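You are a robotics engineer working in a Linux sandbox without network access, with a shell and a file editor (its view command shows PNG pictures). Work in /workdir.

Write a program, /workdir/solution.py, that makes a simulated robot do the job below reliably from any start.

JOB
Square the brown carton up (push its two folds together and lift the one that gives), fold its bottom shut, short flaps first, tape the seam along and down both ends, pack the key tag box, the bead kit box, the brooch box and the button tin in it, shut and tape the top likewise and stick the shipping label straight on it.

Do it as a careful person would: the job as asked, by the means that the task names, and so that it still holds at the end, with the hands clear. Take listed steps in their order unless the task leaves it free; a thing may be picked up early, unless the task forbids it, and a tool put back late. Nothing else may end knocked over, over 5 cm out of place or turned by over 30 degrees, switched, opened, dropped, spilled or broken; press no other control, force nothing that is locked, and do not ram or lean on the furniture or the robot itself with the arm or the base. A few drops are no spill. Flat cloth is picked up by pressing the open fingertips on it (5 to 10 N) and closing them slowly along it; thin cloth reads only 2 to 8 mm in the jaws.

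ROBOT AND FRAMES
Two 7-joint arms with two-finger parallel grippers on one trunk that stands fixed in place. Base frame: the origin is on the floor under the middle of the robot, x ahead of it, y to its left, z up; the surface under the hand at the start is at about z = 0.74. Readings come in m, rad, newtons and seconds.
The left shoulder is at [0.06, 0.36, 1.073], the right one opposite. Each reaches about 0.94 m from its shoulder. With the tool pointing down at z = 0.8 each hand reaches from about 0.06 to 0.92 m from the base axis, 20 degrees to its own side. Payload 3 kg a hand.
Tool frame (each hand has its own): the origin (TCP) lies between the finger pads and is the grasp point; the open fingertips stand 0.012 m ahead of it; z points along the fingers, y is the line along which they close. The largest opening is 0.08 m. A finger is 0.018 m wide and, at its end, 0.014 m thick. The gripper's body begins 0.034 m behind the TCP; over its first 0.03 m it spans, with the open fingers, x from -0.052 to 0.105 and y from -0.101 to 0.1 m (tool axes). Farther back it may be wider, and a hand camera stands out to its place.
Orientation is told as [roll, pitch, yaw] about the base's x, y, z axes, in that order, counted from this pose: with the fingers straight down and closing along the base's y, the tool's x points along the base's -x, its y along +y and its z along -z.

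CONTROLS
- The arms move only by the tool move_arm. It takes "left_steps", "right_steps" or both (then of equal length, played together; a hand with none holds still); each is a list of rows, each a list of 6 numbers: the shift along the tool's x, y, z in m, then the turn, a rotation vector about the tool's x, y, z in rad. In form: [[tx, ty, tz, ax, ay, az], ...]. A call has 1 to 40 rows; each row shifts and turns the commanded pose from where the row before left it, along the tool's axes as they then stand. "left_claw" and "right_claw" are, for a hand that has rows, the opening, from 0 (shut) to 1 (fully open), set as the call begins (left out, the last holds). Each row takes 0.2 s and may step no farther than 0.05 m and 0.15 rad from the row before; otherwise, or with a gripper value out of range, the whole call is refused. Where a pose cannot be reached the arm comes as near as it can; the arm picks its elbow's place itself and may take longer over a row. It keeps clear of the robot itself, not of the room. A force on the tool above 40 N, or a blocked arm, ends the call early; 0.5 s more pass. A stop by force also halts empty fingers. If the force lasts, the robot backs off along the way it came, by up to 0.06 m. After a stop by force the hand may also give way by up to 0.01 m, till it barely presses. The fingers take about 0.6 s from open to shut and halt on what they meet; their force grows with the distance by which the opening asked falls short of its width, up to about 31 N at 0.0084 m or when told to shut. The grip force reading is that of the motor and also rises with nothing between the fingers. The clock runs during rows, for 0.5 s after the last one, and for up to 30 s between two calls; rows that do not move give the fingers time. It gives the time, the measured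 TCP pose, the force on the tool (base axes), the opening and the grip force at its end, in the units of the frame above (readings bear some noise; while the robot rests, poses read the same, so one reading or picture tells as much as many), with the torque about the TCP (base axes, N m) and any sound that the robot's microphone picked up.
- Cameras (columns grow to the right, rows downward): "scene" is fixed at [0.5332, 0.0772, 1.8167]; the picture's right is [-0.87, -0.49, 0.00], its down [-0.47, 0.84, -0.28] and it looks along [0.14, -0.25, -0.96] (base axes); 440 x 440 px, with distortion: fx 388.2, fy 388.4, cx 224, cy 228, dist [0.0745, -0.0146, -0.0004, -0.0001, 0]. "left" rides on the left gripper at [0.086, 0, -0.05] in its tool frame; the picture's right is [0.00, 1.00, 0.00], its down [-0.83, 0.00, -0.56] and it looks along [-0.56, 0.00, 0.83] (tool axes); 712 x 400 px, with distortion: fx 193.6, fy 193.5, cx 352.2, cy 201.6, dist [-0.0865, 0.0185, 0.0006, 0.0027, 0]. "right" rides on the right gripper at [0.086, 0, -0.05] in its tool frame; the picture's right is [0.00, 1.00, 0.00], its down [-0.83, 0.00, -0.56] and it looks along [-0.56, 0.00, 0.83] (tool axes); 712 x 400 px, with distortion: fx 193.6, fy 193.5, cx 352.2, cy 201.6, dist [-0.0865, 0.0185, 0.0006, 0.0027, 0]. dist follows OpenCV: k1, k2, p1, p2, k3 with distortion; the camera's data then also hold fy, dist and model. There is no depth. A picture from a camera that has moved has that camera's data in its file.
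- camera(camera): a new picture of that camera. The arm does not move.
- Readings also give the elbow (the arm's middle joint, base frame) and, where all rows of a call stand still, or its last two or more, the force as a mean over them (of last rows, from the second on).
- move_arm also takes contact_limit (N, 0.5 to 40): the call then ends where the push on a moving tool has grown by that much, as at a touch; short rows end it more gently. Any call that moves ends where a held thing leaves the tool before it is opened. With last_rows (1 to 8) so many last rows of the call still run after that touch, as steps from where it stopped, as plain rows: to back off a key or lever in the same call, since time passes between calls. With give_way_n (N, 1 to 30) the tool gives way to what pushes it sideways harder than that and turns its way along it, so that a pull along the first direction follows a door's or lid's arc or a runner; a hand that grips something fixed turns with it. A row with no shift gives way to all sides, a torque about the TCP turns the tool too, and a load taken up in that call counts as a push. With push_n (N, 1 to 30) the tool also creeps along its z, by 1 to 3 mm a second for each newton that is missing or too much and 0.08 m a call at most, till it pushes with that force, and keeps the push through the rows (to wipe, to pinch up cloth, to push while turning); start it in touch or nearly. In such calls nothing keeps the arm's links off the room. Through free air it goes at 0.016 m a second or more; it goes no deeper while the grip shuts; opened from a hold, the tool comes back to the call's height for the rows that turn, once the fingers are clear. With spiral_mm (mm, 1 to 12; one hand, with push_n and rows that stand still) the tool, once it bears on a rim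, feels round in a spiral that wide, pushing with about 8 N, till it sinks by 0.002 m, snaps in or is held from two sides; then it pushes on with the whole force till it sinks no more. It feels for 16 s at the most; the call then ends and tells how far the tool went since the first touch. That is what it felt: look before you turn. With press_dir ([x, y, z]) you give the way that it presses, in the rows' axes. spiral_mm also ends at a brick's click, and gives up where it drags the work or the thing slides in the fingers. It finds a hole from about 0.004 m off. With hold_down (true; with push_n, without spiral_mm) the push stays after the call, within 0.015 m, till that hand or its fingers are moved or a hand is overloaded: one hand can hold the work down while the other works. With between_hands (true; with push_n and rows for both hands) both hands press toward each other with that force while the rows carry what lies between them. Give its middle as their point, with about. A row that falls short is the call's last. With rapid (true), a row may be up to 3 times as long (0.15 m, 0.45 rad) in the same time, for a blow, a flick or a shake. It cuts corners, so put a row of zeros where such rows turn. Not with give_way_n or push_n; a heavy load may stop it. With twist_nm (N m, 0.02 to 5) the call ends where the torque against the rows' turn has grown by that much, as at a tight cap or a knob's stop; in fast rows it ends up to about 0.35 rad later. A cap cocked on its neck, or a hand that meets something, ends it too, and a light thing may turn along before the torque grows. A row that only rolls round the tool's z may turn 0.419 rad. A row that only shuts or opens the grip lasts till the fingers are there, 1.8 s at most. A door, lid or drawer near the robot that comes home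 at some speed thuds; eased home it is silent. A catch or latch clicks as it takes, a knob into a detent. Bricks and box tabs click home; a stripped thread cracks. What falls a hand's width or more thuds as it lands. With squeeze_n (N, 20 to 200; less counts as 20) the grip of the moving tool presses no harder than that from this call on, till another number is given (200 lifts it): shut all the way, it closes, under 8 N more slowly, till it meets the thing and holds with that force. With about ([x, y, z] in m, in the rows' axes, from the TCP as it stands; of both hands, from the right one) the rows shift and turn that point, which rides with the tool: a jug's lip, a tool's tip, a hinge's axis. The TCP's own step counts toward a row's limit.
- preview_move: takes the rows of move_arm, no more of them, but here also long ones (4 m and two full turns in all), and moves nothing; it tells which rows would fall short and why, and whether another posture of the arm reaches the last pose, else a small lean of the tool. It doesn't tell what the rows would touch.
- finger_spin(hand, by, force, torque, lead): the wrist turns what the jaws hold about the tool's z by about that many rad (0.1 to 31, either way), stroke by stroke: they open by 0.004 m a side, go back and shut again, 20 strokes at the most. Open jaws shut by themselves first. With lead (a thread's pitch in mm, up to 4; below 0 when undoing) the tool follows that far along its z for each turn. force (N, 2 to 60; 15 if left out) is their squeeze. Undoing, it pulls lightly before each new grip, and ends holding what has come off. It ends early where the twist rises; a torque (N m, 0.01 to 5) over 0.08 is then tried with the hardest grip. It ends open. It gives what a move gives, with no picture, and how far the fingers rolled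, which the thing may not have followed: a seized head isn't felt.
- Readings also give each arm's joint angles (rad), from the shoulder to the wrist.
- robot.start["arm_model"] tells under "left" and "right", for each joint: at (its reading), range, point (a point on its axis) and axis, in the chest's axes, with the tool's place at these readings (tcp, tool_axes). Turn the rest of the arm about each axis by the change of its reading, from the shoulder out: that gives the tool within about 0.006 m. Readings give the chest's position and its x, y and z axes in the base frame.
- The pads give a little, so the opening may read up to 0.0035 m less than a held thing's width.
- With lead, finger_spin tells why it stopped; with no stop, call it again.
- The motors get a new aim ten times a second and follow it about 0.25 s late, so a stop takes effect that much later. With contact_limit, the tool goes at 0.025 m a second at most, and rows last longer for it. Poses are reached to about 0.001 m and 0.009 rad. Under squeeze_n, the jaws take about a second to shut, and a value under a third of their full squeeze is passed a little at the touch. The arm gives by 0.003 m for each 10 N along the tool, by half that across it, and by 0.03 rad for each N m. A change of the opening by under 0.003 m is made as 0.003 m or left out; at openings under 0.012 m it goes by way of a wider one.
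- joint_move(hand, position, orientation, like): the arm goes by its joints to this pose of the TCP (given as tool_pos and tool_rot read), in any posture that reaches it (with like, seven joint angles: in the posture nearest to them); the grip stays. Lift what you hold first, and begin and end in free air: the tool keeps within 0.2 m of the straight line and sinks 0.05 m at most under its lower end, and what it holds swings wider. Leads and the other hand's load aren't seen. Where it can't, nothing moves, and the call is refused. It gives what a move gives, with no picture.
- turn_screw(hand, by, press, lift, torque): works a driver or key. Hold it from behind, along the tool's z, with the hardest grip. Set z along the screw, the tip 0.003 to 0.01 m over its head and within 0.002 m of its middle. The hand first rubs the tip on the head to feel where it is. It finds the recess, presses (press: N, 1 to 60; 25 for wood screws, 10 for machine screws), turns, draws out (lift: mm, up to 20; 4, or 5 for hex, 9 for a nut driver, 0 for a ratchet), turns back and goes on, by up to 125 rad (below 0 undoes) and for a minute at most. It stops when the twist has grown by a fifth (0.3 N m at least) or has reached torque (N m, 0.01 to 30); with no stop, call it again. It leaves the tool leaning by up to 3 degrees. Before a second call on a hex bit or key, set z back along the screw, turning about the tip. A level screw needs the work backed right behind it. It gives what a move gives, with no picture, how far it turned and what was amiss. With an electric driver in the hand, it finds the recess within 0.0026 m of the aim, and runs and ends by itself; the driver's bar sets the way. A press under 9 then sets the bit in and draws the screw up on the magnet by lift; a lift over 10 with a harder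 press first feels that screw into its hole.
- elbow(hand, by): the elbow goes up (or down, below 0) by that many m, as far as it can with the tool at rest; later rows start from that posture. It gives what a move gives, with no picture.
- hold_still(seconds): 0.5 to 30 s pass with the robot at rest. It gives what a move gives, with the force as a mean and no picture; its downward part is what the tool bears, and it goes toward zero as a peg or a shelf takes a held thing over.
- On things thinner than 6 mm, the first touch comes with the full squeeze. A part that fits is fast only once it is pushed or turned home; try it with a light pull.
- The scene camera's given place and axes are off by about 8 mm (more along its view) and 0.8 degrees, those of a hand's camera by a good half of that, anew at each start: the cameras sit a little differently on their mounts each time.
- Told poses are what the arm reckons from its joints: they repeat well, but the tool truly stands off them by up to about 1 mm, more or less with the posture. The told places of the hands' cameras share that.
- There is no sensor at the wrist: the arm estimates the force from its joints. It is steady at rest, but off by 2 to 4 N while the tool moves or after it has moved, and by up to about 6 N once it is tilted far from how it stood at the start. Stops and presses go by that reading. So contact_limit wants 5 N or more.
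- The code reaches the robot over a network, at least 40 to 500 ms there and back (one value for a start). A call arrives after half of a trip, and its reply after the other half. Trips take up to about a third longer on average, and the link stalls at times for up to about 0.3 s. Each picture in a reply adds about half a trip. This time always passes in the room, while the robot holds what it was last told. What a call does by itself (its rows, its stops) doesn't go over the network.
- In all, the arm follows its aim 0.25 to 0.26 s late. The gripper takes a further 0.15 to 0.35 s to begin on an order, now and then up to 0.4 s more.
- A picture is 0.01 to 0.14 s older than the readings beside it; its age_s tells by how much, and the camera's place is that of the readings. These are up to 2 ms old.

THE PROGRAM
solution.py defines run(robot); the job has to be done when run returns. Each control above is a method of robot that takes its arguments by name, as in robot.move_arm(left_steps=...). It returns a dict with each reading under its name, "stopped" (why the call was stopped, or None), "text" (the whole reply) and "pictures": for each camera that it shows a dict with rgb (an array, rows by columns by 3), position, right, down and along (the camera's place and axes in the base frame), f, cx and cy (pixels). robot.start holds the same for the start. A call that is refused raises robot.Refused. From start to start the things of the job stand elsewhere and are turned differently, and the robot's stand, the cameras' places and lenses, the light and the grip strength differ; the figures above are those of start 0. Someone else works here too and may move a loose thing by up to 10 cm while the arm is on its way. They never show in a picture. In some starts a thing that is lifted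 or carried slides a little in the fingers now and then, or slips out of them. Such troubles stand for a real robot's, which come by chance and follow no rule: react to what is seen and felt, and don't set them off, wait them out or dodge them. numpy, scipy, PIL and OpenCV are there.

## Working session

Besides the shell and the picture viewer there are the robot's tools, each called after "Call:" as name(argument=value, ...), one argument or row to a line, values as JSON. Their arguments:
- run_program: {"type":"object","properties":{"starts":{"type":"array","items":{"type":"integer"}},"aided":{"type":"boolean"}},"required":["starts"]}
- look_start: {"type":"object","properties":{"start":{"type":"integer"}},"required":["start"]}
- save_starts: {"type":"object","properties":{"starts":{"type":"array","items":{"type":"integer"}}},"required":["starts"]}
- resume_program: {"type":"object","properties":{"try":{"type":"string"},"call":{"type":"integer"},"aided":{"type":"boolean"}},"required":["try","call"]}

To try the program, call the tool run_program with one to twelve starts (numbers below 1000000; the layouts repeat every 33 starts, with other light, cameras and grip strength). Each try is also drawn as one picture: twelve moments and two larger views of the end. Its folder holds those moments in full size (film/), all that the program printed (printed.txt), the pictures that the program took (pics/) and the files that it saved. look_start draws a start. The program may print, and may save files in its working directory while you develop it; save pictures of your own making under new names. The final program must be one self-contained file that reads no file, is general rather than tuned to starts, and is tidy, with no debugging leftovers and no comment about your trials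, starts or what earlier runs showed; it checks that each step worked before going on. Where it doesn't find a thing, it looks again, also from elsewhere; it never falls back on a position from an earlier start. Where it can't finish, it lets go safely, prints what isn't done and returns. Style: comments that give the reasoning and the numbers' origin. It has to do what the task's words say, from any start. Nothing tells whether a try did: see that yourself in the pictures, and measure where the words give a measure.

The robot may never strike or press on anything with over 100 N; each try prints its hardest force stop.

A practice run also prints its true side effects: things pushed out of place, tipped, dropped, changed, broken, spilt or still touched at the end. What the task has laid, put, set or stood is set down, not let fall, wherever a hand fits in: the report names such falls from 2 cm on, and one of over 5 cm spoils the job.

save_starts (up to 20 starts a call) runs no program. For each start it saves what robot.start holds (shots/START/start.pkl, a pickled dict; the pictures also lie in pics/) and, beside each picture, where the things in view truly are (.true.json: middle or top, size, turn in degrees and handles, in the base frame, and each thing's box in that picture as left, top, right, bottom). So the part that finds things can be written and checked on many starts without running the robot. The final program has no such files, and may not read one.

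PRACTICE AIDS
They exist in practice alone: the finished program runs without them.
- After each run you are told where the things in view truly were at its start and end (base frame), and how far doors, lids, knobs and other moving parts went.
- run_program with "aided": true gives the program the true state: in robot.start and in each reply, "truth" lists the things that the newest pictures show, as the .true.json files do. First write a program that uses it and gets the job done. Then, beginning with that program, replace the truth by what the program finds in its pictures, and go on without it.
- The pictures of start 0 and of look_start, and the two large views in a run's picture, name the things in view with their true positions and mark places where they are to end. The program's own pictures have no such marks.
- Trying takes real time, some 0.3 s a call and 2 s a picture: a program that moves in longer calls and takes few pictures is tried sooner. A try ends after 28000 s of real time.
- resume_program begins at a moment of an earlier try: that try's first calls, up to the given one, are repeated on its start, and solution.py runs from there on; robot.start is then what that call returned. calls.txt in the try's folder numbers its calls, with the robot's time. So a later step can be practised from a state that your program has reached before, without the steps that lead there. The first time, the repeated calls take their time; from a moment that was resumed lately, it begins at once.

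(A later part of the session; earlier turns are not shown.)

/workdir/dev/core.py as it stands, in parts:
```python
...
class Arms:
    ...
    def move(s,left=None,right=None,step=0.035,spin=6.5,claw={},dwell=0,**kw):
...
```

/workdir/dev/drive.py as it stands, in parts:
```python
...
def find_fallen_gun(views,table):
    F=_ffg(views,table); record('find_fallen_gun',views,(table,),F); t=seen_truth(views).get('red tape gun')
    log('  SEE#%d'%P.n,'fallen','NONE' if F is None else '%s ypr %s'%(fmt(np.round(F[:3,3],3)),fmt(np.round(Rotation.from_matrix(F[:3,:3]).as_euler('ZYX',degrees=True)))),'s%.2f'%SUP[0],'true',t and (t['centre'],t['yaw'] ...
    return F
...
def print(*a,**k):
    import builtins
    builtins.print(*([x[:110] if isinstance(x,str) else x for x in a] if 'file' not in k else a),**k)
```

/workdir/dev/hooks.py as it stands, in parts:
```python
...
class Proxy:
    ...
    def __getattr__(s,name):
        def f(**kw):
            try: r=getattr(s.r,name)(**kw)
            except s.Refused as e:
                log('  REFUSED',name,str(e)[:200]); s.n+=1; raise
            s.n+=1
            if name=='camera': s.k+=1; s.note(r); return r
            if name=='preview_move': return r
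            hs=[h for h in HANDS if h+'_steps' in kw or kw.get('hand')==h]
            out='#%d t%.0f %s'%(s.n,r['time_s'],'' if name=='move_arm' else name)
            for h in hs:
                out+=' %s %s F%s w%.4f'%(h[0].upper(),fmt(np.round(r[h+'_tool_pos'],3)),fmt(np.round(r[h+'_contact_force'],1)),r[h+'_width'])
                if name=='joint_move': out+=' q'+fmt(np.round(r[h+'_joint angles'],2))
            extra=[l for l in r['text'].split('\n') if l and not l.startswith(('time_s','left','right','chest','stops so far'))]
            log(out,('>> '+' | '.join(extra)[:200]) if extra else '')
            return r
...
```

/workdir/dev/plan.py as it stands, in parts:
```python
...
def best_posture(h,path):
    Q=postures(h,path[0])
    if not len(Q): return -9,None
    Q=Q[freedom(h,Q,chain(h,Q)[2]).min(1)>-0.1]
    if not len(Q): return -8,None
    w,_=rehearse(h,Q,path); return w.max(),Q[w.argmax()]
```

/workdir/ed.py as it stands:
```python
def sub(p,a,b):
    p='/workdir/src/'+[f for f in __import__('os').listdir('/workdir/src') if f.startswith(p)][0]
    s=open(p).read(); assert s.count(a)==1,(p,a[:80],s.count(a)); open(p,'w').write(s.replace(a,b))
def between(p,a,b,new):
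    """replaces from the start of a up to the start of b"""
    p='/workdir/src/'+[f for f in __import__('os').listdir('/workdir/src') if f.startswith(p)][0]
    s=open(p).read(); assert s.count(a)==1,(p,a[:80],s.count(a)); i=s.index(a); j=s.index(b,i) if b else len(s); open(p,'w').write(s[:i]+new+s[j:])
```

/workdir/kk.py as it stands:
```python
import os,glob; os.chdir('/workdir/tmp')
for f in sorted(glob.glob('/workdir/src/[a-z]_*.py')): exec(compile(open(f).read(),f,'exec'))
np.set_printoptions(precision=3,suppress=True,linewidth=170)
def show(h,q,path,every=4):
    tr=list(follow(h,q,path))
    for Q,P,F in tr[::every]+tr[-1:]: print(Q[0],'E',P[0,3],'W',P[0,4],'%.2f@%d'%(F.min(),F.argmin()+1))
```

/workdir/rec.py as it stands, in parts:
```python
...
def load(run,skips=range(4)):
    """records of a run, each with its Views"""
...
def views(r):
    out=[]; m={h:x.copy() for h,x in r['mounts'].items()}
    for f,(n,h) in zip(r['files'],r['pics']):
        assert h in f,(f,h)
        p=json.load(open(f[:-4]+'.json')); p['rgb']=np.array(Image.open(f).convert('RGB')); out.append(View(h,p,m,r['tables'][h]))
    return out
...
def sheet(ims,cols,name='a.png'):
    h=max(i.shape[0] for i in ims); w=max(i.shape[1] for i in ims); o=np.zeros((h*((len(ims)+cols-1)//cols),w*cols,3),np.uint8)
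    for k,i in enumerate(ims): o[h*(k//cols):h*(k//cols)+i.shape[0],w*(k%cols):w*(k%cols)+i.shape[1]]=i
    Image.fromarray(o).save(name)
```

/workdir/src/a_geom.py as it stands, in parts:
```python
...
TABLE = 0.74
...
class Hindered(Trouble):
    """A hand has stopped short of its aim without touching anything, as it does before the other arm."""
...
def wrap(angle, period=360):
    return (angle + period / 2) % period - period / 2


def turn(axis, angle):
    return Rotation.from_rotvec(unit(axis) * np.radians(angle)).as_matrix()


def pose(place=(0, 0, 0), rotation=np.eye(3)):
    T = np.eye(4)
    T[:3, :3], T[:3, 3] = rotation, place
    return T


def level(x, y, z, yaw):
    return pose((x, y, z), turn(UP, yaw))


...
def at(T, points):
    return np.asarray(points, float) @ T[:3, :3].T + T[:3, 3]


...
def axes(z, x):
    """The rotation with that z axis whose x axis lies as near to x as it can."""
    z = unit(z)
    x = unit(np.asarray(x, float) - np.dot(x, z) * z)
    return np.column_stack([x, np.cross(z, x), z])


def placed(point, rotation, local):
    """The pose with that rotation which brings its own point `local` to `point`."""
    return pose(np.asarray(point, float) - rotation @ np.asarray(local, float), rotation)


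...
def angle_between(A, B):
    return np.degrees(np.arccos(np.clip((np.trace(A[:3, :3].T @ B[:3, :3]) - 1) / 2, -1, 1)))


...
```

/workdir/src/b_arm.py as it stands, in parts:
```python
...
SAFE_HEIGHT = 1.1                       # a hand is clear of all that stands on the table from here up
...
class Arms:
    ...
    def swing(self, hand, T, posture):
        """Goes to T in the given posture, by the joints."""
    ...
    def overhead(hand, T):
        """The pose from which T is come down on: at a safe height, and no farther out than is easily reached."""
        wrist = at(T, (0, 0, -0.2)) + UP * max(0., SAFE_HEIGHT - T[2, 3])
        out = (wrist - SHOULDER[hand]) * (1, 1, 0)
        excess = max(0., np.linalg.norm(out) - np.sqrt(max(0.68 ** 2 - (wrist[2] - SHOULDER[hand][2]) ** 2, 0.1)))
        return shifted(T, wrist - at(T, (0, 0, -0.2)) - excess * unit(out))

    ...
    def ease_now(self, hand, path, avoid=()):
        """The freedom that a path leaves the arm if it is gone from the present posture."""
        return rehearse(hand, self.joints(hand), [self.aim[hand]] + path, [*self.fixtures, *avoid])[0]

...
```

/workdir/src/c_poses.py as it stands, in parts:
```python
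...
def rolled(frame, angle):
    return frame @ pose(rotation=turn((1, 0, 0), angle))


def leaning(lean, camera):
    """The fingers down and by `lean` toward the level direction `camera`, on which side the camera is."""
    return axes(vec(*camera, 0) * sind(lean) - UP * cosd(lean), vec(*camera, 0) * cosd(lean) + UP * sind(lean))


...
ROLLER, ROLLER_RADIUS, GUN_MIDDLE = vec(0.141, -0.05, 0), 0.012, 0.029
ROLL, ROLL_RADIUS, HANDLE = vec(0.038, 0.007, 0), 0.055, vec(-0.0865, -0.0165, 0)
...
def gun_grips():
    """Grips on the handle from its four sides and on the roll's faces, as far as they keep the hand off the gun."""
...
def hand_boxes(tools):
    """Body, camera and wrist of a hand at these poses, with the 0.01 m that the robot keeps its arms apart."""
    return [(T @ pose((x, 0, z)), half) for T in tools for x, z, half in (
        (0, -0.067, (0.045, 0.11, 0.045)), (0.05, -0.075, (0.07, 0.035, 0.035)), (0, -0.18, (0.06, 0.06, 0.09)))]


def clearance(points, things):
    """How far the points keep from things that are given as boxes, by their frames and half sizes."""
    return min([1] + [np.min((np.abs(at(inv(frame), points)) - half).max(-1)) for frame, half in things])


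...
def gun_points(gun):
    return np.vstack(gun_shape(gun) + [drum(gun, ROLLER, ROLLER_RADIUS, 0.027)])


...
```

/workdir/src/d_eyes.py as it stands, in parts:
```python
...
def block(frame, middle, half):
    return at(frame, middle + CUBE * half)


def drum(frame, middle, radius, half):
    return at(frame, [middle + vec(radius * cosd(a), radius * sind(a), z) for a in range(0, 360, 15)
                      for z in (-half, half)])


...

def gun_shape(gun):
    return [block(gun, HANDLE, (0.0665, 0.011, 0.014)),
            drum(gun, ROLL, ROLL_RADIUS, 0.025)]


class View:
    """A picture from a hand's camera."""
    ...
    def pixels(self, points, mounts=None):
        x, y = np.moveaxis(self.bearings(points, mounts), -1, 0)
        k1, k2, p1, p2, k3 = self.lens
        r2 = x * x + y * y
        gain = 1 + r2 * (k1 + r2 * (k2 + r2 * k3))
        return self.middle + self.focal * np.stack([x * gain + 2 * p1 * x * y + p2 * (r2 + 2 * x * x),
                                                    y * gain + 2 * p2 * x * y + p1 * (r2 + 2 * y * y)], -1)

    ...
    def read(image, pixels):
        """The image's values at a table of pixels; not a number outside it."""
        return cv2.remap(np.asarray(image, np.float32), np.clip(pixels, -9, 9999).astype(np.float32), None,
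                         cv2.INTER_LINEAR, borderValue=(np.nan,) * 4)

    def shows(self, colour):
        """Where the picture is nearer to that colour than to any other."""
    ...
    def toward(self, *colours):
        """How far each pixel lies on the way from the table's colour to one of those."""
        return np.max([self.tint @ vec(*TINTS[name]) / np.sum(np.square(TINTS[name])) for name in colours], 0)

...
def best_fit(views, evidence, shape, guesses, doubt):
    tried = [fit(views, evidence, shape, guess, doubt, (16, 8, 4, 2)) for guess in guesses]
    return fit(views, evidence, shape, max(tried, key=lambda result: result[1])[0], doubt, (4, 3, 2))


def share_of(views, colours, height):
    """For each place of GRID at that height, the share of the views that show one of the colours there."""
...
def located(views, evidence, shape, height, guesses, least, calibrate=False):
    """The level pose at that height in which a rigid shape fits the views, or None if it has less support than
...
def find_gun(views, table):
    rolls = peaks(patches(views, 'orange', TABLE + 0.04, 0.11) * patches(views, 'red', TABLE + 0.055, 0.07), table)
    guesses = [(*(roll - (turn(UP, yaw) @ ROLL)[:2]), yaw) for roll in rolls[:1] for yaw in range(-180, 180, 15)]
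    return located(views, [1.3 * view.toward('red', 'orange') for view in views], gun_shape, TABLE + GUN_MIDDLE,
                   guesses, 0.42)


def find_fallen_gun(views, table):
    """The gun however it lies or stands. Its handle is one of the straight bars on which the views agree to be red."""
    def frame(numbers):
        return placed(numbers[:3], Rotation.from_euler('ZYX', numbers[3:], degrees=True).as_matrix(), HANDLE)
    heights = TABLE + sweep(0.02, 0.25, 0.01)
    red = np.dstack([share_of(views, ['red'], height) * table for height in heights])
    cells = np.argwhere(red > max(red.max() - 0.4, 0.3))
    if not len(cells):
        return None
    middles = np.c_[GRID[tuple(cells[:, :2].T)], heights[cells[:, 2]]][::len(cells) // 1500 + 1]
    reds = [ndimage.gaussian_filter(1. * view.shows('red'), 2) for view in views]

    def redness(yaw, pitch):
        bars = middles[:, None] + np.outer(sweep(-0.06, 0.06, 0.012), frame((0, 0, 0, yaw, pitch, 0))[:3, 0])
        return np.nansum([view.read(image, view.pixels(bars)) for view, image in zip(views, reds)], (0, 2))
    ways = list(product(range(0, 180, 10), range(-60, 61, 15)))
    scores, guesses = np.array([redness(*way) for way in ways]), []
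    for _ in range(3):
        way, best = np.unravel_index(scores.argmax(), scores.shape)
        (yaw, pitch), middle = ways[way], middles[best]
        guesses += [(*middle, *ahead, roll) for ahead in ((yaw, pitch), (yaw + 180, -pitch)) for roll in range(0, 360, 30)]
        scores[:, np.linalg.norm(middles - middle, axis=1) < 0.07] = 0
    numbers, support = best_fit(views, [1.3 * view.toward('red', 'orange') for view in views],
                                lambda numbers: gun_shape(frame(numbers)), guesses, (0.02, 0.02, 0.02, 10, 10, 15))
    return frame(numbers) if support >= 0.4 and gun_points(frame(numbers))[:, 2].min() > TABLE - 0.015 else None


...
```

```bash
cd /workdir; cp -r src old/src_118; python3 - <<'E'
exec(open('/workdir/ed.py').read())
between('b','    def ease(self','    def easiest','''    def round_trip(self, hand, path):
        return [self.overhead(hand, path[0]), *path, self.overhead(hand, path[-1])]

    def ease(self, hand, path, avoid=()):
        """The freedom that a path leaves the arm at best."""
        return best_posture(hand, self.round_trip(hand, path), [*self.fixtures, *avoid])[1]

''')
between('b','    def prepare(self','    def prepare_all','''    def rise(self, hand):
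        """Takes a hand up out of the work. If a joint comes to its end on the way, a turn of the hand frees it."""
        with suppress(Hindered):
            self.move({hand: self.overhead(hand, self.aim[hand])})
        if self.aim[hand][2, 3] < SAFE_HEIGHT - 0.04:
            goals = [self.overhead(hand, self.aim[hand] @ pose(rotation=turn(axis, angle)))
                     for angle in (-20, 20, -40, 40) for axis in np.eye(3)]
            self.move({hand: max(goals, key=lambda goal: self.ease_now(hand, [goal]))})

    def prepare(self, hand, path, avoid=()):
        """Brings a hand over the beginning of a path, in a posture that can go all of it and leave it again.
        The arm keeps its posture unless another one is clearly better, or unless it gets stuck on the way."""
        trip = self.round_trip(hand, path)
        direct = self.ease_now(hand, [self.overhead(hand, self.aim[hand])] + trip, avoid)
        best = -9 if direct > 0.45 else self.ease(hand, path, avoid)
        if direct > best - min(0.15, abs(best) / 4):
            with suppress(Hindered):
                self.move({hand: [self.overhead(hand, self.aim[hand]), trip[0]]})
                return
        posture, _ = best_posture(hand, trip, [*self.fixtures, *avoid])
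        if posture is None:
            raise Hindered('the %s arm does not reach so far' % hand)
        self.rise(hand)
        self.swing(hand, trip[0], posture)

''')
between('c','def gun_grips','def laying_poses','''def gun_grips():
    """Grips on the handle from its four sides and on the roll's faces, as far as they keep the hand off the gun.
    The plate on the gun's underside reaches back to x = -0.042, and only fingers from above pass beside it."""
    grips = [rolled(pose((x, HANDLE[1], 0)), side) @ pose(rotation=leaning(lean, (1, 0)))
             for x, side in ((-0.045, 0), (-0.07, 0), (-0.07, 90), (-0.07, 180), (-0.07, 270))
             for lean in (-20, 0, 28, 50)]
    rims = [level(*ROLL, way) for way in range(0, 360, 20)]
    grips += [rim @ pose((-0.036, 0, 0), axes((1, 0, 0), (0, 1, 0))) for rim in rims]
    return [grip for plain in grips for grip in (plain, plain @ level(0, 0, 0, 180))
            if clearance(gun_points(np.eye(4)), hand_boxes([grip])) > -0.005]


''')
E
sed -i "s|if name=='joint_move': out+=' q'+fmt(np.round(r\[h+'_joint angles'\],2))|out+=' q'+fmt(np.round(r[h+'_joint angles'],2))|" dev/hooks.py; grep -n "joint angles" dev/hooks.py; cat tmp/f5.py; grep -l "fallen" runs/*/log.txt
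```

```text
29:                out+=' q'+fmt(np.round(r[h+'_joint angles'],2))
exec(open('/workdir/rec.py').read())
import time
SUP=[]
_fit=fit
def fit(*a,**k):
    r=_fit(*a,**k); SUP.append(r); return r
ims=[]
for run in sys.argv[1:]:
  for r in load(run,[1] if "114" in run else range(4))[:8]:
    if r['name']!='find_fallen_gun': continue
    V=views(r); t0=time.time(); SUP.clear(); F=find_fallen_gun(V,r['args'][0]); t=r['truth'].get('red tape gun')
    n,s=SUP[-1] if SUP else (np.zeros(6),0)
    rot=lambda n:pose(rotation=Rotation.from_euler('ZYX',n[3:],degrees=True).as_matrix())
    other=max([x[1] for x in SUP if angle_between(rot(x[0]),rot(n))>25]+[0])
    G=placed(n[:3],rot(n)[:3,:3],HANDLE)
    print(r['pics'][-1][0],'NONE' if F is None else 'ok  ',G[:3,3],np.round(wrap(n[3:])),'s%.2f other %.2f'%(s,other),t and (t['centre'],t['yaw'],t['tilt']),'%.0fs'%(time.time()-t0),flush=True)
runs/112_start13/log.txt
runs/113_start13/log.txt
runs/114_start18/log.txt
runs/115_start18/log.txt
runs/118_start11/log.txt
runs/118_start28/log.txt
runs/118_start7/log.txt
```

```bash
cd /workdir; cat > tmp/f5.py <<'E'
import os; os.environ['OMP_NUM_THREADS']=os.environ['OPENBLAS_NUM_THREADS']='1'
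exec(open('/workdir/rec.py').read())
import time
SUP=[]
_fit=fit
def fit(*a,**k):
    r=_fit(*a,**k); SUP.append(r); return r
def one(r):
    V=views(r); t0=time.time(); SUP.clear(); F=find_fallen_gun(V,r['args'][0]); t=r['truth'].get('red tape gun')
    n,s=SUP[-1] if SUP else (np.zeros(6),0)
    rot=lambda n:pose(rotation=Rotation.from_euler('ZYX',n[3:],degrees=True).as_matrix())
    other=max([x[1] for x in SUP if angle_between(rot(x[0]),rot(n))>25]+[0])
    G=placed(n[:3],rot(n)[:3,:3],HANDLE)
    e='e %4.0fmm tilt %4.0f/%4.0f'%(1000*np.linalg.norm(G[:3,3]-t['centre']),np.degrees(np.arccos(G[2,2])),t['tilt']) if t else 'no truth'
    return ' '.join(map(str,(r['files'][0].split('/')[3],r['pics'][-1][0],'NONE' if F is None else 'ok  ',np.round(wrap(n[3:])),'s%.2f other %.2f'%(s,other),e,'%.0fs'%(time.time()-t0))))
R=[r for run in sys.argv[1:] for r in load(run,[1] if "114" in run else range(4)) if r['name']=='find_fallen_gun' and len(r['args'])]
from multiprocessing import Pool
for l in Pool(2).imap(one,R): print(l,flush=True)
E
time python3 tmp/f5.py 115_start18 118_start28 118_start11 118_start7 2>&1 | tee tmp/f5_old.txt
```

```text
115_start18 626 ok   [ 9.  0. -0.] s0.64 other 0.47 e    2mm tilt    1/   0 3s
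115_start18 636 ok   [ 9.  0. -1.] s0.66 other 0.37 e    3mm tilt    1/   0 3s
115_start18 776 ok   [-175.   -3.  177.] s0.47 other 0.29 e    6mm tilt  176/ 176 3s
115_start18 798 NONE [-93.  -6. 176.] s0.37 other 0.33 e    7mm tilt  173/ 174 2s
115_start18 808 ok   [ -93.   -5. -179.] s0.46 other 0.40 e    3mm tilt  175/ 175 2s
115_start18 837 NONE [-97.  -5. 178.] s0.37 other 0.30 e    4mm tilt  175/ 174 3s
115_start18 847 NONE [-105.  -13. -109.] s0.31 other 0.31 e    7mm tilt  108/ 174 2s
115_start18 859 NONE [-39.  32. -24.] s0.38 other 0.32 e  141mm tilt   39/ 176 3s
115_start18 868 NONE [ 54.  34. -14.] s0.29 other 0.26 e  179mm tilt   37/ 176 3s
115_start18 878 ok   [-101.   -4.  177.] s0.54 other 0.34 e    4mm tilt  175/ 176 2s
115_start18 898 ok   [-93.  -5. 178.] s0.52 other 0.40 e    6mm tilt  175/ 174 3s
115_start18 918 ok   [-93.  -5. 178.] s0.51 other 0.38 e    5mm tilt  175/ 174 3s
115_start18 938 ok   [-92.  -4. 177.] s0.52 other 0.39 e    3mm tilt  175/ 175 3s
115_start18 958 ok   [ -92.   -7. -177.] s0.45 other 0.34 e    3mm tilt  173/ 175 3s
115_start18 978 ok   [ -91.   -6. -177.] s0.49 other 0.41 e    5mm tilt  174/ 176 2s
115_start18 998 ok   [-92.  -4. 177.] s0.51 other 0.41 e    3mm tilt  175/ 175 3s
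115_start18 1018 ok   [ -94.   -5. -179.] s0.51 other 0.40 e    3mm tilt  175/ 176 2s
115_start18 1047 NONE [-67.  29. -39.] s0.26 other 0.24 e  113mm tilt   47/ 176 3s
115_start18 1058 ok   [ -91.   -5. -179.] s0.49 other 0.37 e    2mm tilt  175/ 176 3s
115_start18 1081 ok   [-76.  49. -89.] s0.59 other 0.35 e    4mm tilt   89/  90 3s
115_start18 1110 NONE [168.  21. -96.] s0.62 other 0.62 e  176mm tilt   95/  90 3s
115_start18 1121 ok   [-13. -20. -88.] s0.55 other 0.48 e    7mm tilt   88/  90 3s
115_start18 1143 ok   [23.  1.  2.] s0.71 other 0.43 e    3mm tilt    2/   0 3s
115_start18 1165 ok   [12.  0. -2.] s0.64 other 0.39 e    2mm tilt    2/   0 3s
118_start28 239 ok   [ 94.  -2. 179.] s0.53 other 0.50 e    3mm tilt  178/ 176 3s
118_start28 249 ok   [ 93.  -1. 173.] s0.58 other 0.46 e    2mm tilt  173/ 176 3s
118_start28 274 ok   [ -85.    2. -177.] s0.45 other 0.44 e  196mm tilt  177/ 176 3s
118_start28 285 ok   [  89.    1. -180.] s0.44 other 0.44 e    2mm tilt  179/ 176 3s
118_start28 297 ok   [ 91.  -2. 178.] s0.42 other 0.30 e    7mm tilt  177/ 174 3s
118_start28 319 ok   [-96.  51. -85.] s0.55 other 0.43 e    2mm tilt   87/  90 3s
118_start28 343 ok   [-96.  50. -87.] s0.63 other 0.38 e    3mm tilt   88/  90 3s
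118_start28 355 ok   [-95.  51. -87.] s0.54 other 0.45 e    3mm tilt   88/  90 3s
118_start11 219 ok   [-16.  -0.  -4.] s0.62 other 0.43 e    1mm tilt    4/   0 3s
118_start11 240 ok   [ 1. -0. -4.] s0.66 other 0.44 e    1mm tilt    4/   0 3s
118_start11 697 ok   [120.  -1.   4.] s0.73 other 0.54 e    3mm tilt    4/   0 3s
118_start11 727 ok   [ 2.  0. -1.] s0.63 other 0.43 e    3mm tilt    1/   0 3s
118_start11 749 ok   [ 2. -0. -3.] s0.66 other 0.44 e    1mm tilt    3/   0 3s
118_start7 600 ok   [119.  -2.   7.] s0.59 other 0.51 e    3mm tilt    7/   0 3s
118_start7 622 ok   [29.  1. -2.] s0.65 other 0.39 e    4mm tilt    2/   0 3s
real	0m54.116s
user	1m43.555s
sys	0m0.990s
```

```bash
cd /workdir; python3 - <<'E'
exec(open('/workdir/ed.py').read())
sub('d','''def gun_shape(gun):
    return [block(gun, HANDLE, (0.0665, 0.011, 0.014)),
            drum(gun, ROLL, ROLL_RADIUS, 0.025)]
''','''def gun_shape(gun):
    """Handle, roll, the bright plate under them and the roller."""
    plate = ((-0.042, -0.032), (-0.042, 0.024), (0.068, 0.024), (0.15, -0.046), (0.145, -0.055))
    return [block(gun, HANDLE, (0.0665, 0.011, 0.014)), drum(gun, ROLL, ROLL_RADIUS, 0.025),
            at(gun, [(x, y, z) for x, y in plate for z in (-0.029, -0.027)]), drum(gun, ROLLER, ROLLER_RADIUS, 0.027)]
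''')
sub('d','''    return located(views, [1.3 * view.toward('red', 'orange') for view in views], gun_shape, TABLE + GUN_MIDDLE,
                   guesses, 0.42)''','''    return located(views, [1.3 * view.toward('red', 'orange') for view in views], lambda gun: gun_shape(gun)[:2],
                   TABLE + GUN_MIDDLE, guesses, 0.42)''')
sub('d','''best_fit(views, [1.3 * view.toward('red', 'orange') for view in views],
                                lambda numbers''','''best_fit(views, [np.linalg.norm(view.tint, axis=2) / 0.24 for view in views],
                                lambda numbers''')
sub('c','''    return np.vstack(gun_shape(gun) + [drum(gun, ROLLER, ROLLER_RADIUS, 0.027)])''','''    return np.vstack(gun_shape(gun))''')
E
time python3 tmp/f5.py 115_start18 118_start28 118_start11 118_start7 2>&1 | tee tmp/f5_new.txt
```

```text
115_start18 626 ok   [ 9. -0.  0.] s0.76 other 0.37 e    1mm tilt    0/   0 4s
115_start18 636 ok   [ 9. -1. -2.] s0.73 other 0.40 e    1mm tilt    2/   0 3s
115_start18 776 ok   [-175.   -4.  177.] s0.67 other 0.24 e    5mm tilt  175/ 176 3s
115_start18 798 ok   [-93.  -5. 174.] s0.59 other 0.33 e    7mm tilt  172/ 174 3s
115_start18 808 ok   [-93.  -3. 178.] s0.71 other 0.35 e    4mm tilt  176/ 175 3s
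115_start18 837 NONE [66. 30. 66.] s0.25 other 0.23 e  181mm tilt   69/ 174 4s
115_start18 847 NONE [-104.  -12. -130.] s0.37 other 0.30 e    7mm tilt  129/ 174 3s
115_start18 859 NONE [ -61.   24. -169.] s0.44 other 0.41 e   80mm tilt  154/ 176 4s
115_start18 868 NONE [61. 28. 64.] s0.24 other 0.22 e  186mm tilt   67/ 176 4s
115_start18 878 NONE [-107.   -9. -171.] s0.36 other 0.31 e   10mm tilt  167/ 176 3s
115_start18 898 ok   [-93.  -4. 175.] s0.76 other 0.35 e    6mm tilt  174/ 174 3s
115_start18 918 ok   [-93.  -4. 175.] s0.75 other 0.36 e    6mm tilt  174/ 174 3s
115_start18 938 ok   [-92.  -4. 175.] s0.78 other 0.34 e    4mm tilt  174/ 175 3s
115_start18 958 NONE [-110.  -21.  161.] s0.29 other 0.24 e   63mm tilt  152/ 175 3s
115_start18 978 ok   [-91.  -4. 179.] s0.70 other 0.38 e    5mm tilt  175/ 176 3s
115_start18 998 ok   [-92.  -3. 176.] s0.69 other 0.37 e    4mm tilt  175/ 175 3s
115_start18 1018 ok   [-93.  -4. 177.] s0.67 other 0.35 e    3mm tilt  175/ 176 3s
115_start18 1047 NONE [-87.   2. 164.] s0.39 other 0.27 e   13mm tilt  164/ 176 3s
115_start18 1058 ok   [-91.  -4. 180.] s0.82 other 0.34 e    3mm tilt  176/ 176 3s
115_start18 1081 ok   [-76.  49. -88.] s0.48 other 0.31 e    4mm tilt   89/  90 4s
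115_start18 1110 ok   [-13. -21. -88.] s0.57 other 0.55 e    1mm tilt   88/  90 4s
115_start18 1121 ok   [ -13.  -21. -108.] s0.48 other 0.39 e    5mm tilt  107/  90 3s
115_start18 1143 ok   [23. -1. -2.] s0.73 other 0.40 e    1mm tilt    2/   0 3s
115_start18 1165 ok   [12. -1. -1.] s0.74 other 0.41 e    2mm tilt    1/   0 3s
118_start28 239 NONE [ -86.    4. -179.] s0.46 other 0.42 e  194mm tilt  176/ 176 3s
118_start28 249 ok   [ 94.  -3. 179.] s0.65 other 0.38 e    2mm tilt  177/ 176 3s
118_start28 274 ok   [ 94.  -1. 176.] s0.55 other 0.41 e    4mm tilt  176/ 176 3s
118_start28 285 ok   [  92.   -1. -180.] s0.55 other 0.38 e   10mm tilt  179/ 176 3s
118_start28 297 ok   [ 91.  -0. 177.] s0.51 other 0.33 e    4mm tilt  177/ 174 3s
118_start28 319 ok   [-96.  49. -87.] s0.44 other 0.42 e    2mm tilt   88/  90 3s
118_start28 343 ok   [-96.  49. -89.] s0.48 other 0.32 e    3mm tilt   89/  90 3s
118_start28 355 ok   [-96.  50. -88.] s0.46 other 0.40 e    3mm tilt   89/  90 3s
118_start11 219 ok   [-15.  -1.  -3.] s0.73 other 0.40 e    2mm tilt    3/   0 3s
118_start11 240 ok   [ 2. -1. -3.] s0.70 other 0.41 e    1mm tilt    3/   0 3s
118_start11 697 ok   [119.  -1.  -3.] s0.72 other 0.46 e    2mm tilt    3/   0 3s
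118_start11 727 ok   [ 2. -0.  0.] s0.70 other 0.40 e    1mm tilt    0/   0 3s
118_start11 749 ok   [ 2. -1. -3.] s0.71 other 0.39 e    2mm tilt    3/   0 3s
118_start7 600 ok   [117.  -1.  -2.] s0.64 other 0.45 e    2mm tilt    3/   0 3s
118_start7 622 ok   [29. -0. -1.] s0.67 other 0.35 e    3mm tilt    1/   0 3s
real	1m8.876s
user	2m12.774s
sys	0m0.891s
```

```bash
cd /workdir; cat > tmp/p3.py <<'E'
exec(open('/workdir/rec.py').read())
R=[r for r in load('115_start18') if r['name']=='find_fallen_gun' and r['pics'][-1][0] in (837,868,958)]
ims=[]
for r in R:
    t=r['truth']['red tape gun']; print(t['centre'],t['yaw'])
    for v,f in zip(views(r),r['files']):
        c=v.pixels(np.array(t['centre'])).astype(int); x0,y0=np.clip(c-(75,60),0,(712-150,400-120))
        im=np.array(Image.open(f).convert('RGB'))[y0:y0+120,x0:x0+150].copy()
        red=v.shows('red')[y0:y0+120,x0:x0+150]
        im=cv2.resize(im,None,fx=3,fy=3,interpolation=0); m=cv2.resize(red.astype(np.uint8),None,fx=3,fy=3,interpolation=0)
        cv2.drawContours(im,cv2.findContours(m,cv2.RETR_LIST,cv2.CHAIN_APPROX_NONE)[0],-1,(255,255,0),1); ims.append(im)
sheet(ims,3)
E
python3 tmp/p3.py
```

```text
[0.663, -0.495, 0.767] -96.0
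[0.686, -0.49, 0.767] -100.0
[0.635, -0.474, 0.767] -91.0
```

View /workdir/tmp/a.png

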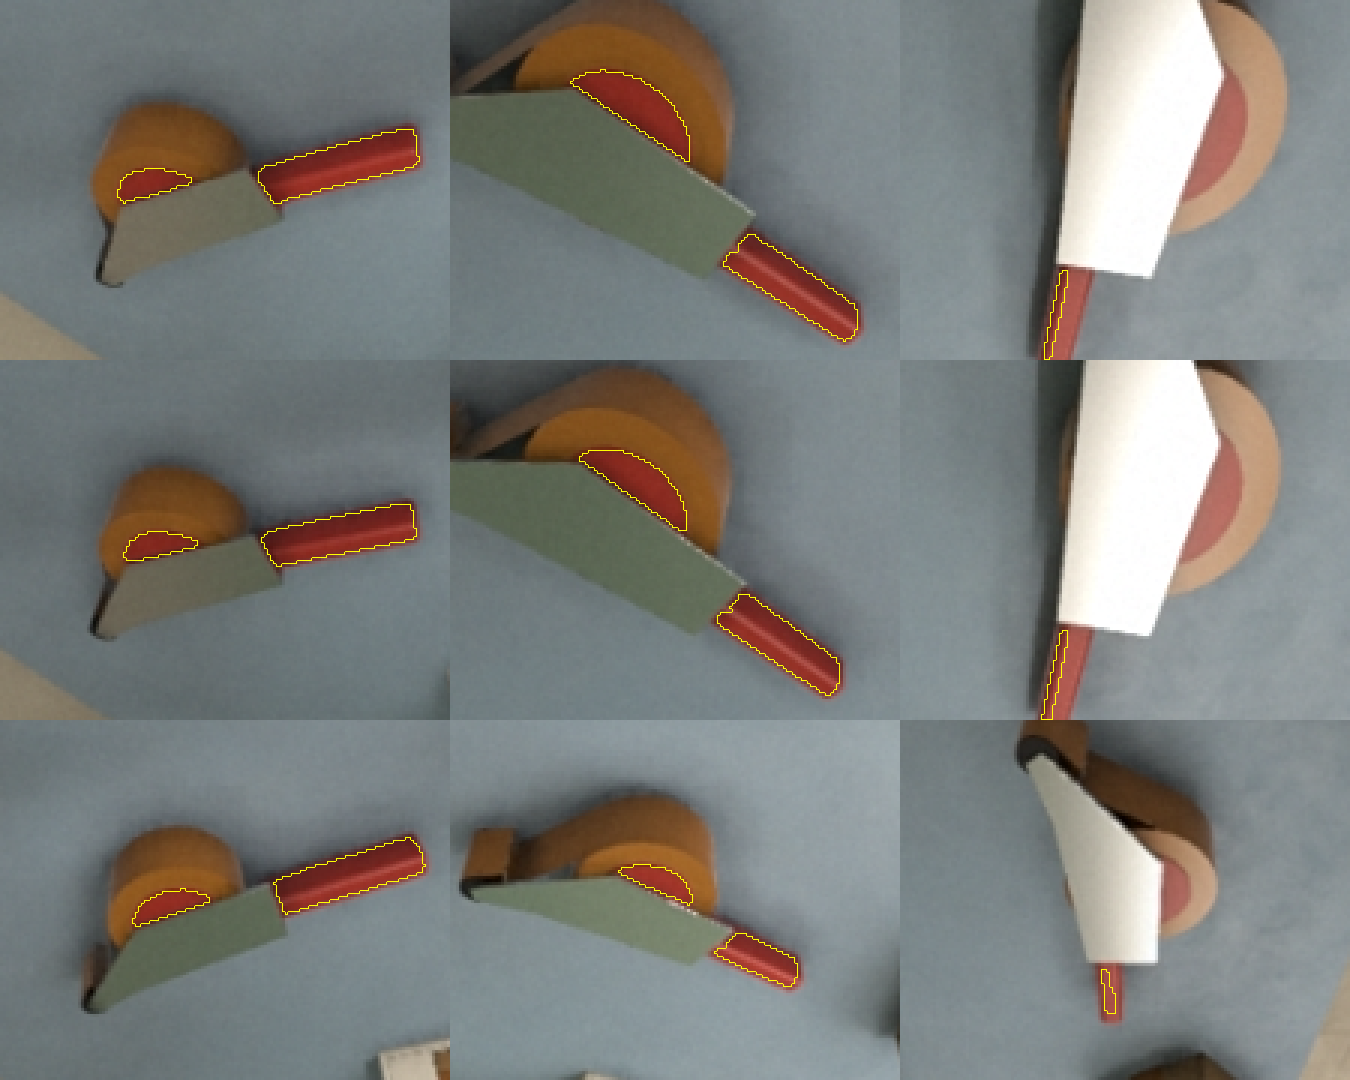

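```bash
cd /workdir; python3 - <<'E'
exec(open('/workdir/ed.py').read())
sub('d',"share_of(views, ['red'], height) * table","share_of(views, ['red', 'pink'], height) * table")
sub('d',"1. * view.shows('red'), 2)","1. * view.shows('red') + view.shows('pink'), 2)")
E
time python3 tmp/f5.py 115_start18 118_start28 118_start11 118_start7 2>&1 | tee tmp/f5_new.txt
```

```text
115_start18 626 ok   [ 9. -0.  0.] s0.75 other 0.37 e    1mm tilt    0/   0 4s
115_start18 636 ok   [ 9. -1. -2.] s0.74 other 0.39 e    1mm tilt    2/   0 3s
115_start18 776 ok   [-175.   -4.  177.] s0.67 other 0.20 e    5mm tilt  175/ 176 3s
115_start18 798 ok   [-93.  -5. 174.] s0.58 other 0.33 e    7mm tilt  172/ 174 3s
115_start18 808 ok   [-93.  -3. 178.] s0.71 other 0.39 e    4mm tilt  176/ 175 3s
115_start18 837 ok   [-97.  -4. 175.] s0.66 other 0.27 e    4mm tilt  174/ 174 3s
115_start18 847 ok   [-98.  -5. 178.] s0.66 other 0.34 e    8mm tilt  175/ 174 3s
115_start18 859 NONE [ -63.   23. -173.] s0.44 other 0.40 e   90mm tilt  156/ 176 4s
115_start18 868 ok   [-100.   -4.  177.] s0.70 other 0.26 e    2mm tilt  175/ 176 3s
115_start18 878 ok   [-101.   -4.  177.] s0.80 other 0.40 e    6mm tilt  175/ 176 3s
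115_start18 898 ok   [-93.  -4. 175.] s0.76 other 0.42 e    6mm tilt  174/ 174 3s
115_start18 918 ok   [-93.  -4. 175.] s0.75 other 0.42 e    5mm tilt  174/ 174 3s
115_start18 938 ok   [-92.  -4. 175.] s0.78 other 0.42 e    4mm tilt  174/ 175 3s
115_start18 958 ok   [-91.  -4. 174.] s0.64 other 0.38 e    3mm tilt  173/ 175 3s
115_start18 978 ok   [-91.  -4. 179.] s0.69 other 0.39 e    5mm tilt  176/ 176 3s
115_start18 998 ok   [-92.  -3. 175.] s0.69 other 0.40 e    4mm tilt  174/ 175 3s
115_start18 1018 ok   [-93.  -4. 177.] s0.68 other 0.40 e    3mm tilt  175/ 176 3s
115_start18 1047 ok   [-91.  -4. 179.] s0.74 other 0.30 e    1mm tilt  176/ 176 3s
115_start18 1058 ok   [-91.  -4. 179.] s0.82 other 0.35 e    3mm tilt  176/ 176 3s
115_start18 1081 ok   [-76.  49. -88.] s0.47 other 0.31 e    4mm tilt   89/  90 3s
115_start18 1110 NONE [168.  21. 125.] s0.55 other 0.53 e  179mm tilt  122/  90 4s
115_start18 1121 ok   [-14. -22. -89.] s0.50 other 0.37 e    2mm tilt   89/  90 3s
115_start18 1143 ok   [23. -1. -3.] s0.75 other 0.40 e    1mm tilt    3/   0 3s
115_start18 1165 ok   [12. -1. -1.] s0.74 other 0.41 e    2mm tilt    1/   0 3s
118_start28 239 NONE [-85.   5.   1.] s0.42 other 0.35 e  191mm tilt    5/ 176 3s
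118_start28 249 ok   [ 94.  -3. 179.] s0.65 other 0.39 e    2mm tilt  177/ 176 3s
118_start28 274 ok   [ 94.  -1. 176.] s0.55 other 0.41 e    4mm tilt  176/ 176 3s
118_start28 285 ok   [ 92.   3. 170.] s0.47 other 0.38 e   10mm tilt  170/ 176 3s
118_start28 297 ok   [ 91.  -0. 177.] s0.51 other 0.34 e    4mm tilt  177/ 174 3s
118_start28 319 ok   [-96.  49. -87.] s0.45 other 0.37 e    3mm tilt   88/  90 3s
118_start28 343 ok   [-96.  49. -89.] s0.49 other 0.34 e    3mm tilt   89/  90 4s
118_start28 355 ok   [-96.  50. -88.] s0.46 other 0.40 e    3mm tilt   89/  90 3s
118_start11 219 ok   [-15.  -1.  -3.] s0.74 other 0.41 e    2mm tilt    3/   0 3s
118_start11 240 ok   [ 2. -1. -3.] s0.70 other 0.41 e    1mm tilt    3/   0 3s
118_start11 697 ok   [119.  -1.  -3.] s0.71 other 0.46 e    2mm tilt    3/   0 3s
118_start11 727 ok   [ 2. -0.  0.] s0.70 other 0.40 e    1mm tilt    0/   0 4s
118_start11 749 ok   [ 2. -1. -3.] s0.71 other 0.40 e    2mm tilt    3/   0 3s
118_start7 600 NONE [128. -15. -75.] s0.33 other 0.27 e   12mm tilt   75/   0 3s
118_start7 622 ok   [29. -0. -1.] s0.68 other 0.33 e    3mm tilt    1/   0 3s
real	1m7.575s
user	2m10.161s
sys	0m0.761s
```

```bash
cd /workdir; python3 - <<'E'
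exec(open('/workdir/ed.py').read())
between('d','def gun_shape','class View','''def gun_shape(gun):
    """Handle, roll, the bright plate under them, and the roller with the tape that runs to it."""
    plate = ((-0.042, -0.032), (-0.042, 0.024), (0.068, 0.024), (0.15, -0.046), (0.145, -0.055))
    return [block(gun, HANDLE, (0.0665, 0.011, 0.014)), drum(gun, ROLL, ROLL_RADIUS, 0.025),
            at(gun, [(x, y, z) for x, y in plate for z in (-0.029, -0.027)]),
            np.vstack([drum(gun, ROLLER, ROLLER_RADIUS, 0.027), block(gun, (0.05, -0.04, 0), (0, 0.005, 0.025))])]


''')
between('d',"    numbers, support = best_fit(views, [np.linalg.norm(view.tint, axis=2) / 0.24 for view in views],\n                                lambda numbers","    return frame(numbers) if support",'''    # Handle and roll are found by their colours. Only the whole outline tells surely which way up they are.
    coloured, doubt = [1.3 * view.toward('red', 'orange') for view in views], (0.02, 0.02, 0.02, 10, 10, 15)
    rough = [fit(views, coloured, lambda numbers: gun_shape(frame(numbers))[:2], guess, doubt, (16, 8, 4))[0]
             for guess in guesses]
    numbers, support = best_fit(views, [np.linalg.norm(view.tint, axis=2) / 0.24 for view in views],
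                                lambda numbers: gun_shape(frame(numbers)), rough, doubt)
''')
E
time python3 tmp/f5.py 115_start18 118_start28 118_start11 118_start7 2>&1 | tee tmp/f5_new.txt
```

```text
115_start18 626 ok   [ 9. -0.  0.] s0.73 other 0.48 e    1mm tilt    1/   0 6s
115_start18 636 ok   [ 9. -1. -3.] s0.76 other 0.41 e    2mm tilt    3/   0 5s
115_start18 776 ok   [-175.   -4.  177.] s0.68 other 0.28 e    5mm tilt  175/ 176 5s
115_start18 798 ok   [-93.  -5. 173.] s0.65 other 0.42 e    7mm tilt  172/ 174 5s
115_start18 808 ok   [-93.  -4. 177.] s0.73 other 0.43 e    3mm tilt  175/ 175 5s
115_start18 837 ok   [-97.  -4. 175.] s0.67 other 0.42 e    4mm tilt  173/ 174 5s
115_start18 847 ok   [-98.  -5. 177.] s0.69 other 0.32 e    7mm tilt  174/ 174 5s
115_start18 859 ok   [ -99.   -4. -179.] s0.83 other 0.53 e    8mm tilt  176/ 176 6s
115_start18 868 ok   [-100.   -3.  176.] s0.71 other 0.38 e    2mm tilt  175/ 176 5s
115_start18 878 ok   [-101.   -4.  176.] s0.81 other 0.36 e    6mm tilt  175/ 176 5s
115_start18 898 ok   [-93.  -4. 175.] s0.78 other 0.49 e    6mm tilt  173/ 174 5s
115_start18 918 ok   [-93.  -4. 174.] s0.80 other 0.51 e    5mm tilt  173/ 174 5s
115_start18 938 ok   [-93.  -4. 175.] s0.77 other 0.49 e    4mm tilt  173/ 175 5s
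115_start18 958 ok   [-91.  -4. 174.] s0.66 other 0.43 e    3mm tilt  173/ 175 5s
115_start18 978 ok   [-91.  -5. 177.] s0.73 other 0.48 e    4mm tilt  175/ 176 5s
115_start18 998 ok   [-92.  -3. 176.] s0.72 other 0.47 e    3mm tilt  174/ 175 5s
115_start18 1018 ok   [-94.  -4. 177.] s0.71 other 0.46 e    2mm tilt  175/ 176 5s
115_start18 1047 ok   [-91.  -4. 178.] s0.78 other 0.46 e    1mm tilt  176/ 176 5s
115_start18 1058 ok   [-91.  -3. 179.] s0.80 other 0.45 e    3mm tilt  176/ 176 5s
115_start18 1081 ok   [-76.  49. -88.] s0.46 other 0.37 e    5mm tilt   88/  90 5s
115_start18 1110 ok   [-12. -19. -91.] s0.58 other 0.62 e    4mm tilt   91/  90 6s
115_start18 1121 ok   [-14. -22. -89.] s0.53 other 0.49 e    2mm tilt   90/  90 5s
115_start18 1143 ok   [23. -1. -3.] s0.73 other 0.50 e    1mm tilt    3/   0 5s
115_start18 1165 ok   [13. -1. -1.] s0.73 other 0.41 e    2mm tilt    2/   0 5s
118_start28 239 ok   [ 93.  -1. 178.] s0.61 other 0.53 e    2mm tilt  177/ 176 5s
118_start28 249 ok   [ 94.  -3. 178.] s0.64 other 0.46 e    2mm tilt  177/ 176 5s
118_start28 274 ok   [ 94.  -1. 174.] s0.50 other 0.46 e    4mm tilt  174/ 176 5s
118_start28 285 ok   [  92.   -0. -180.] s0.54 other 0.43 e    9mm tilt  180/ 176 5s
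118_start28 297 ok   [ 91.  -0. 177.] s0.50 other 0.35 e    4mm tilt  177/ 174 5s
118_start28 319 ok   [-96.  49. -87.] s0.50 other 0.44 e    3mm tilt   88/  90 5s
118_start28 343 ok   [-96.  49. -87.] s0.53 other 0.39 e    3mm tilt   88/  90 6s
118_start28 355 ok   [-96.  49. -88.] s0.53 other 0.45 e    3mm tilt   89/  90 5s
118_start11 219 ok   [-15.  -1.  -3.] s0.75 other 0.45 e    2mm tilt    3/   0 5s
118_start11 240 ok   [ 2. -1. -3.] s0.72 other 0.40 e    1mm tilt    3/   0 5s
118_start11 697 ok   [119.  -0.  -0.] s0.68 other 0.56 e    2mm tilt    0/   0 5s
118_start11 727 ok   [ 3. -0. -0.] s0.67 other 0.46 e    0mm tilt    0/   0 5s
118_start11 749 ok   [ 2. -1. -3.] s0.72 other 0.44 e    1mm tilt    3/   0 5s
118_start7 600 ok   [117.  -1.  -1.] s0.62 other 0.37 e    3mm tilt    1/   0 5s
118_start7 622 ok   [29. -0. -0.] s0.66 other 0.37 e    3mm tilt    0/   0 5s
real	1m47.220s
user	3m25.279s
sys	0m1.056s
```

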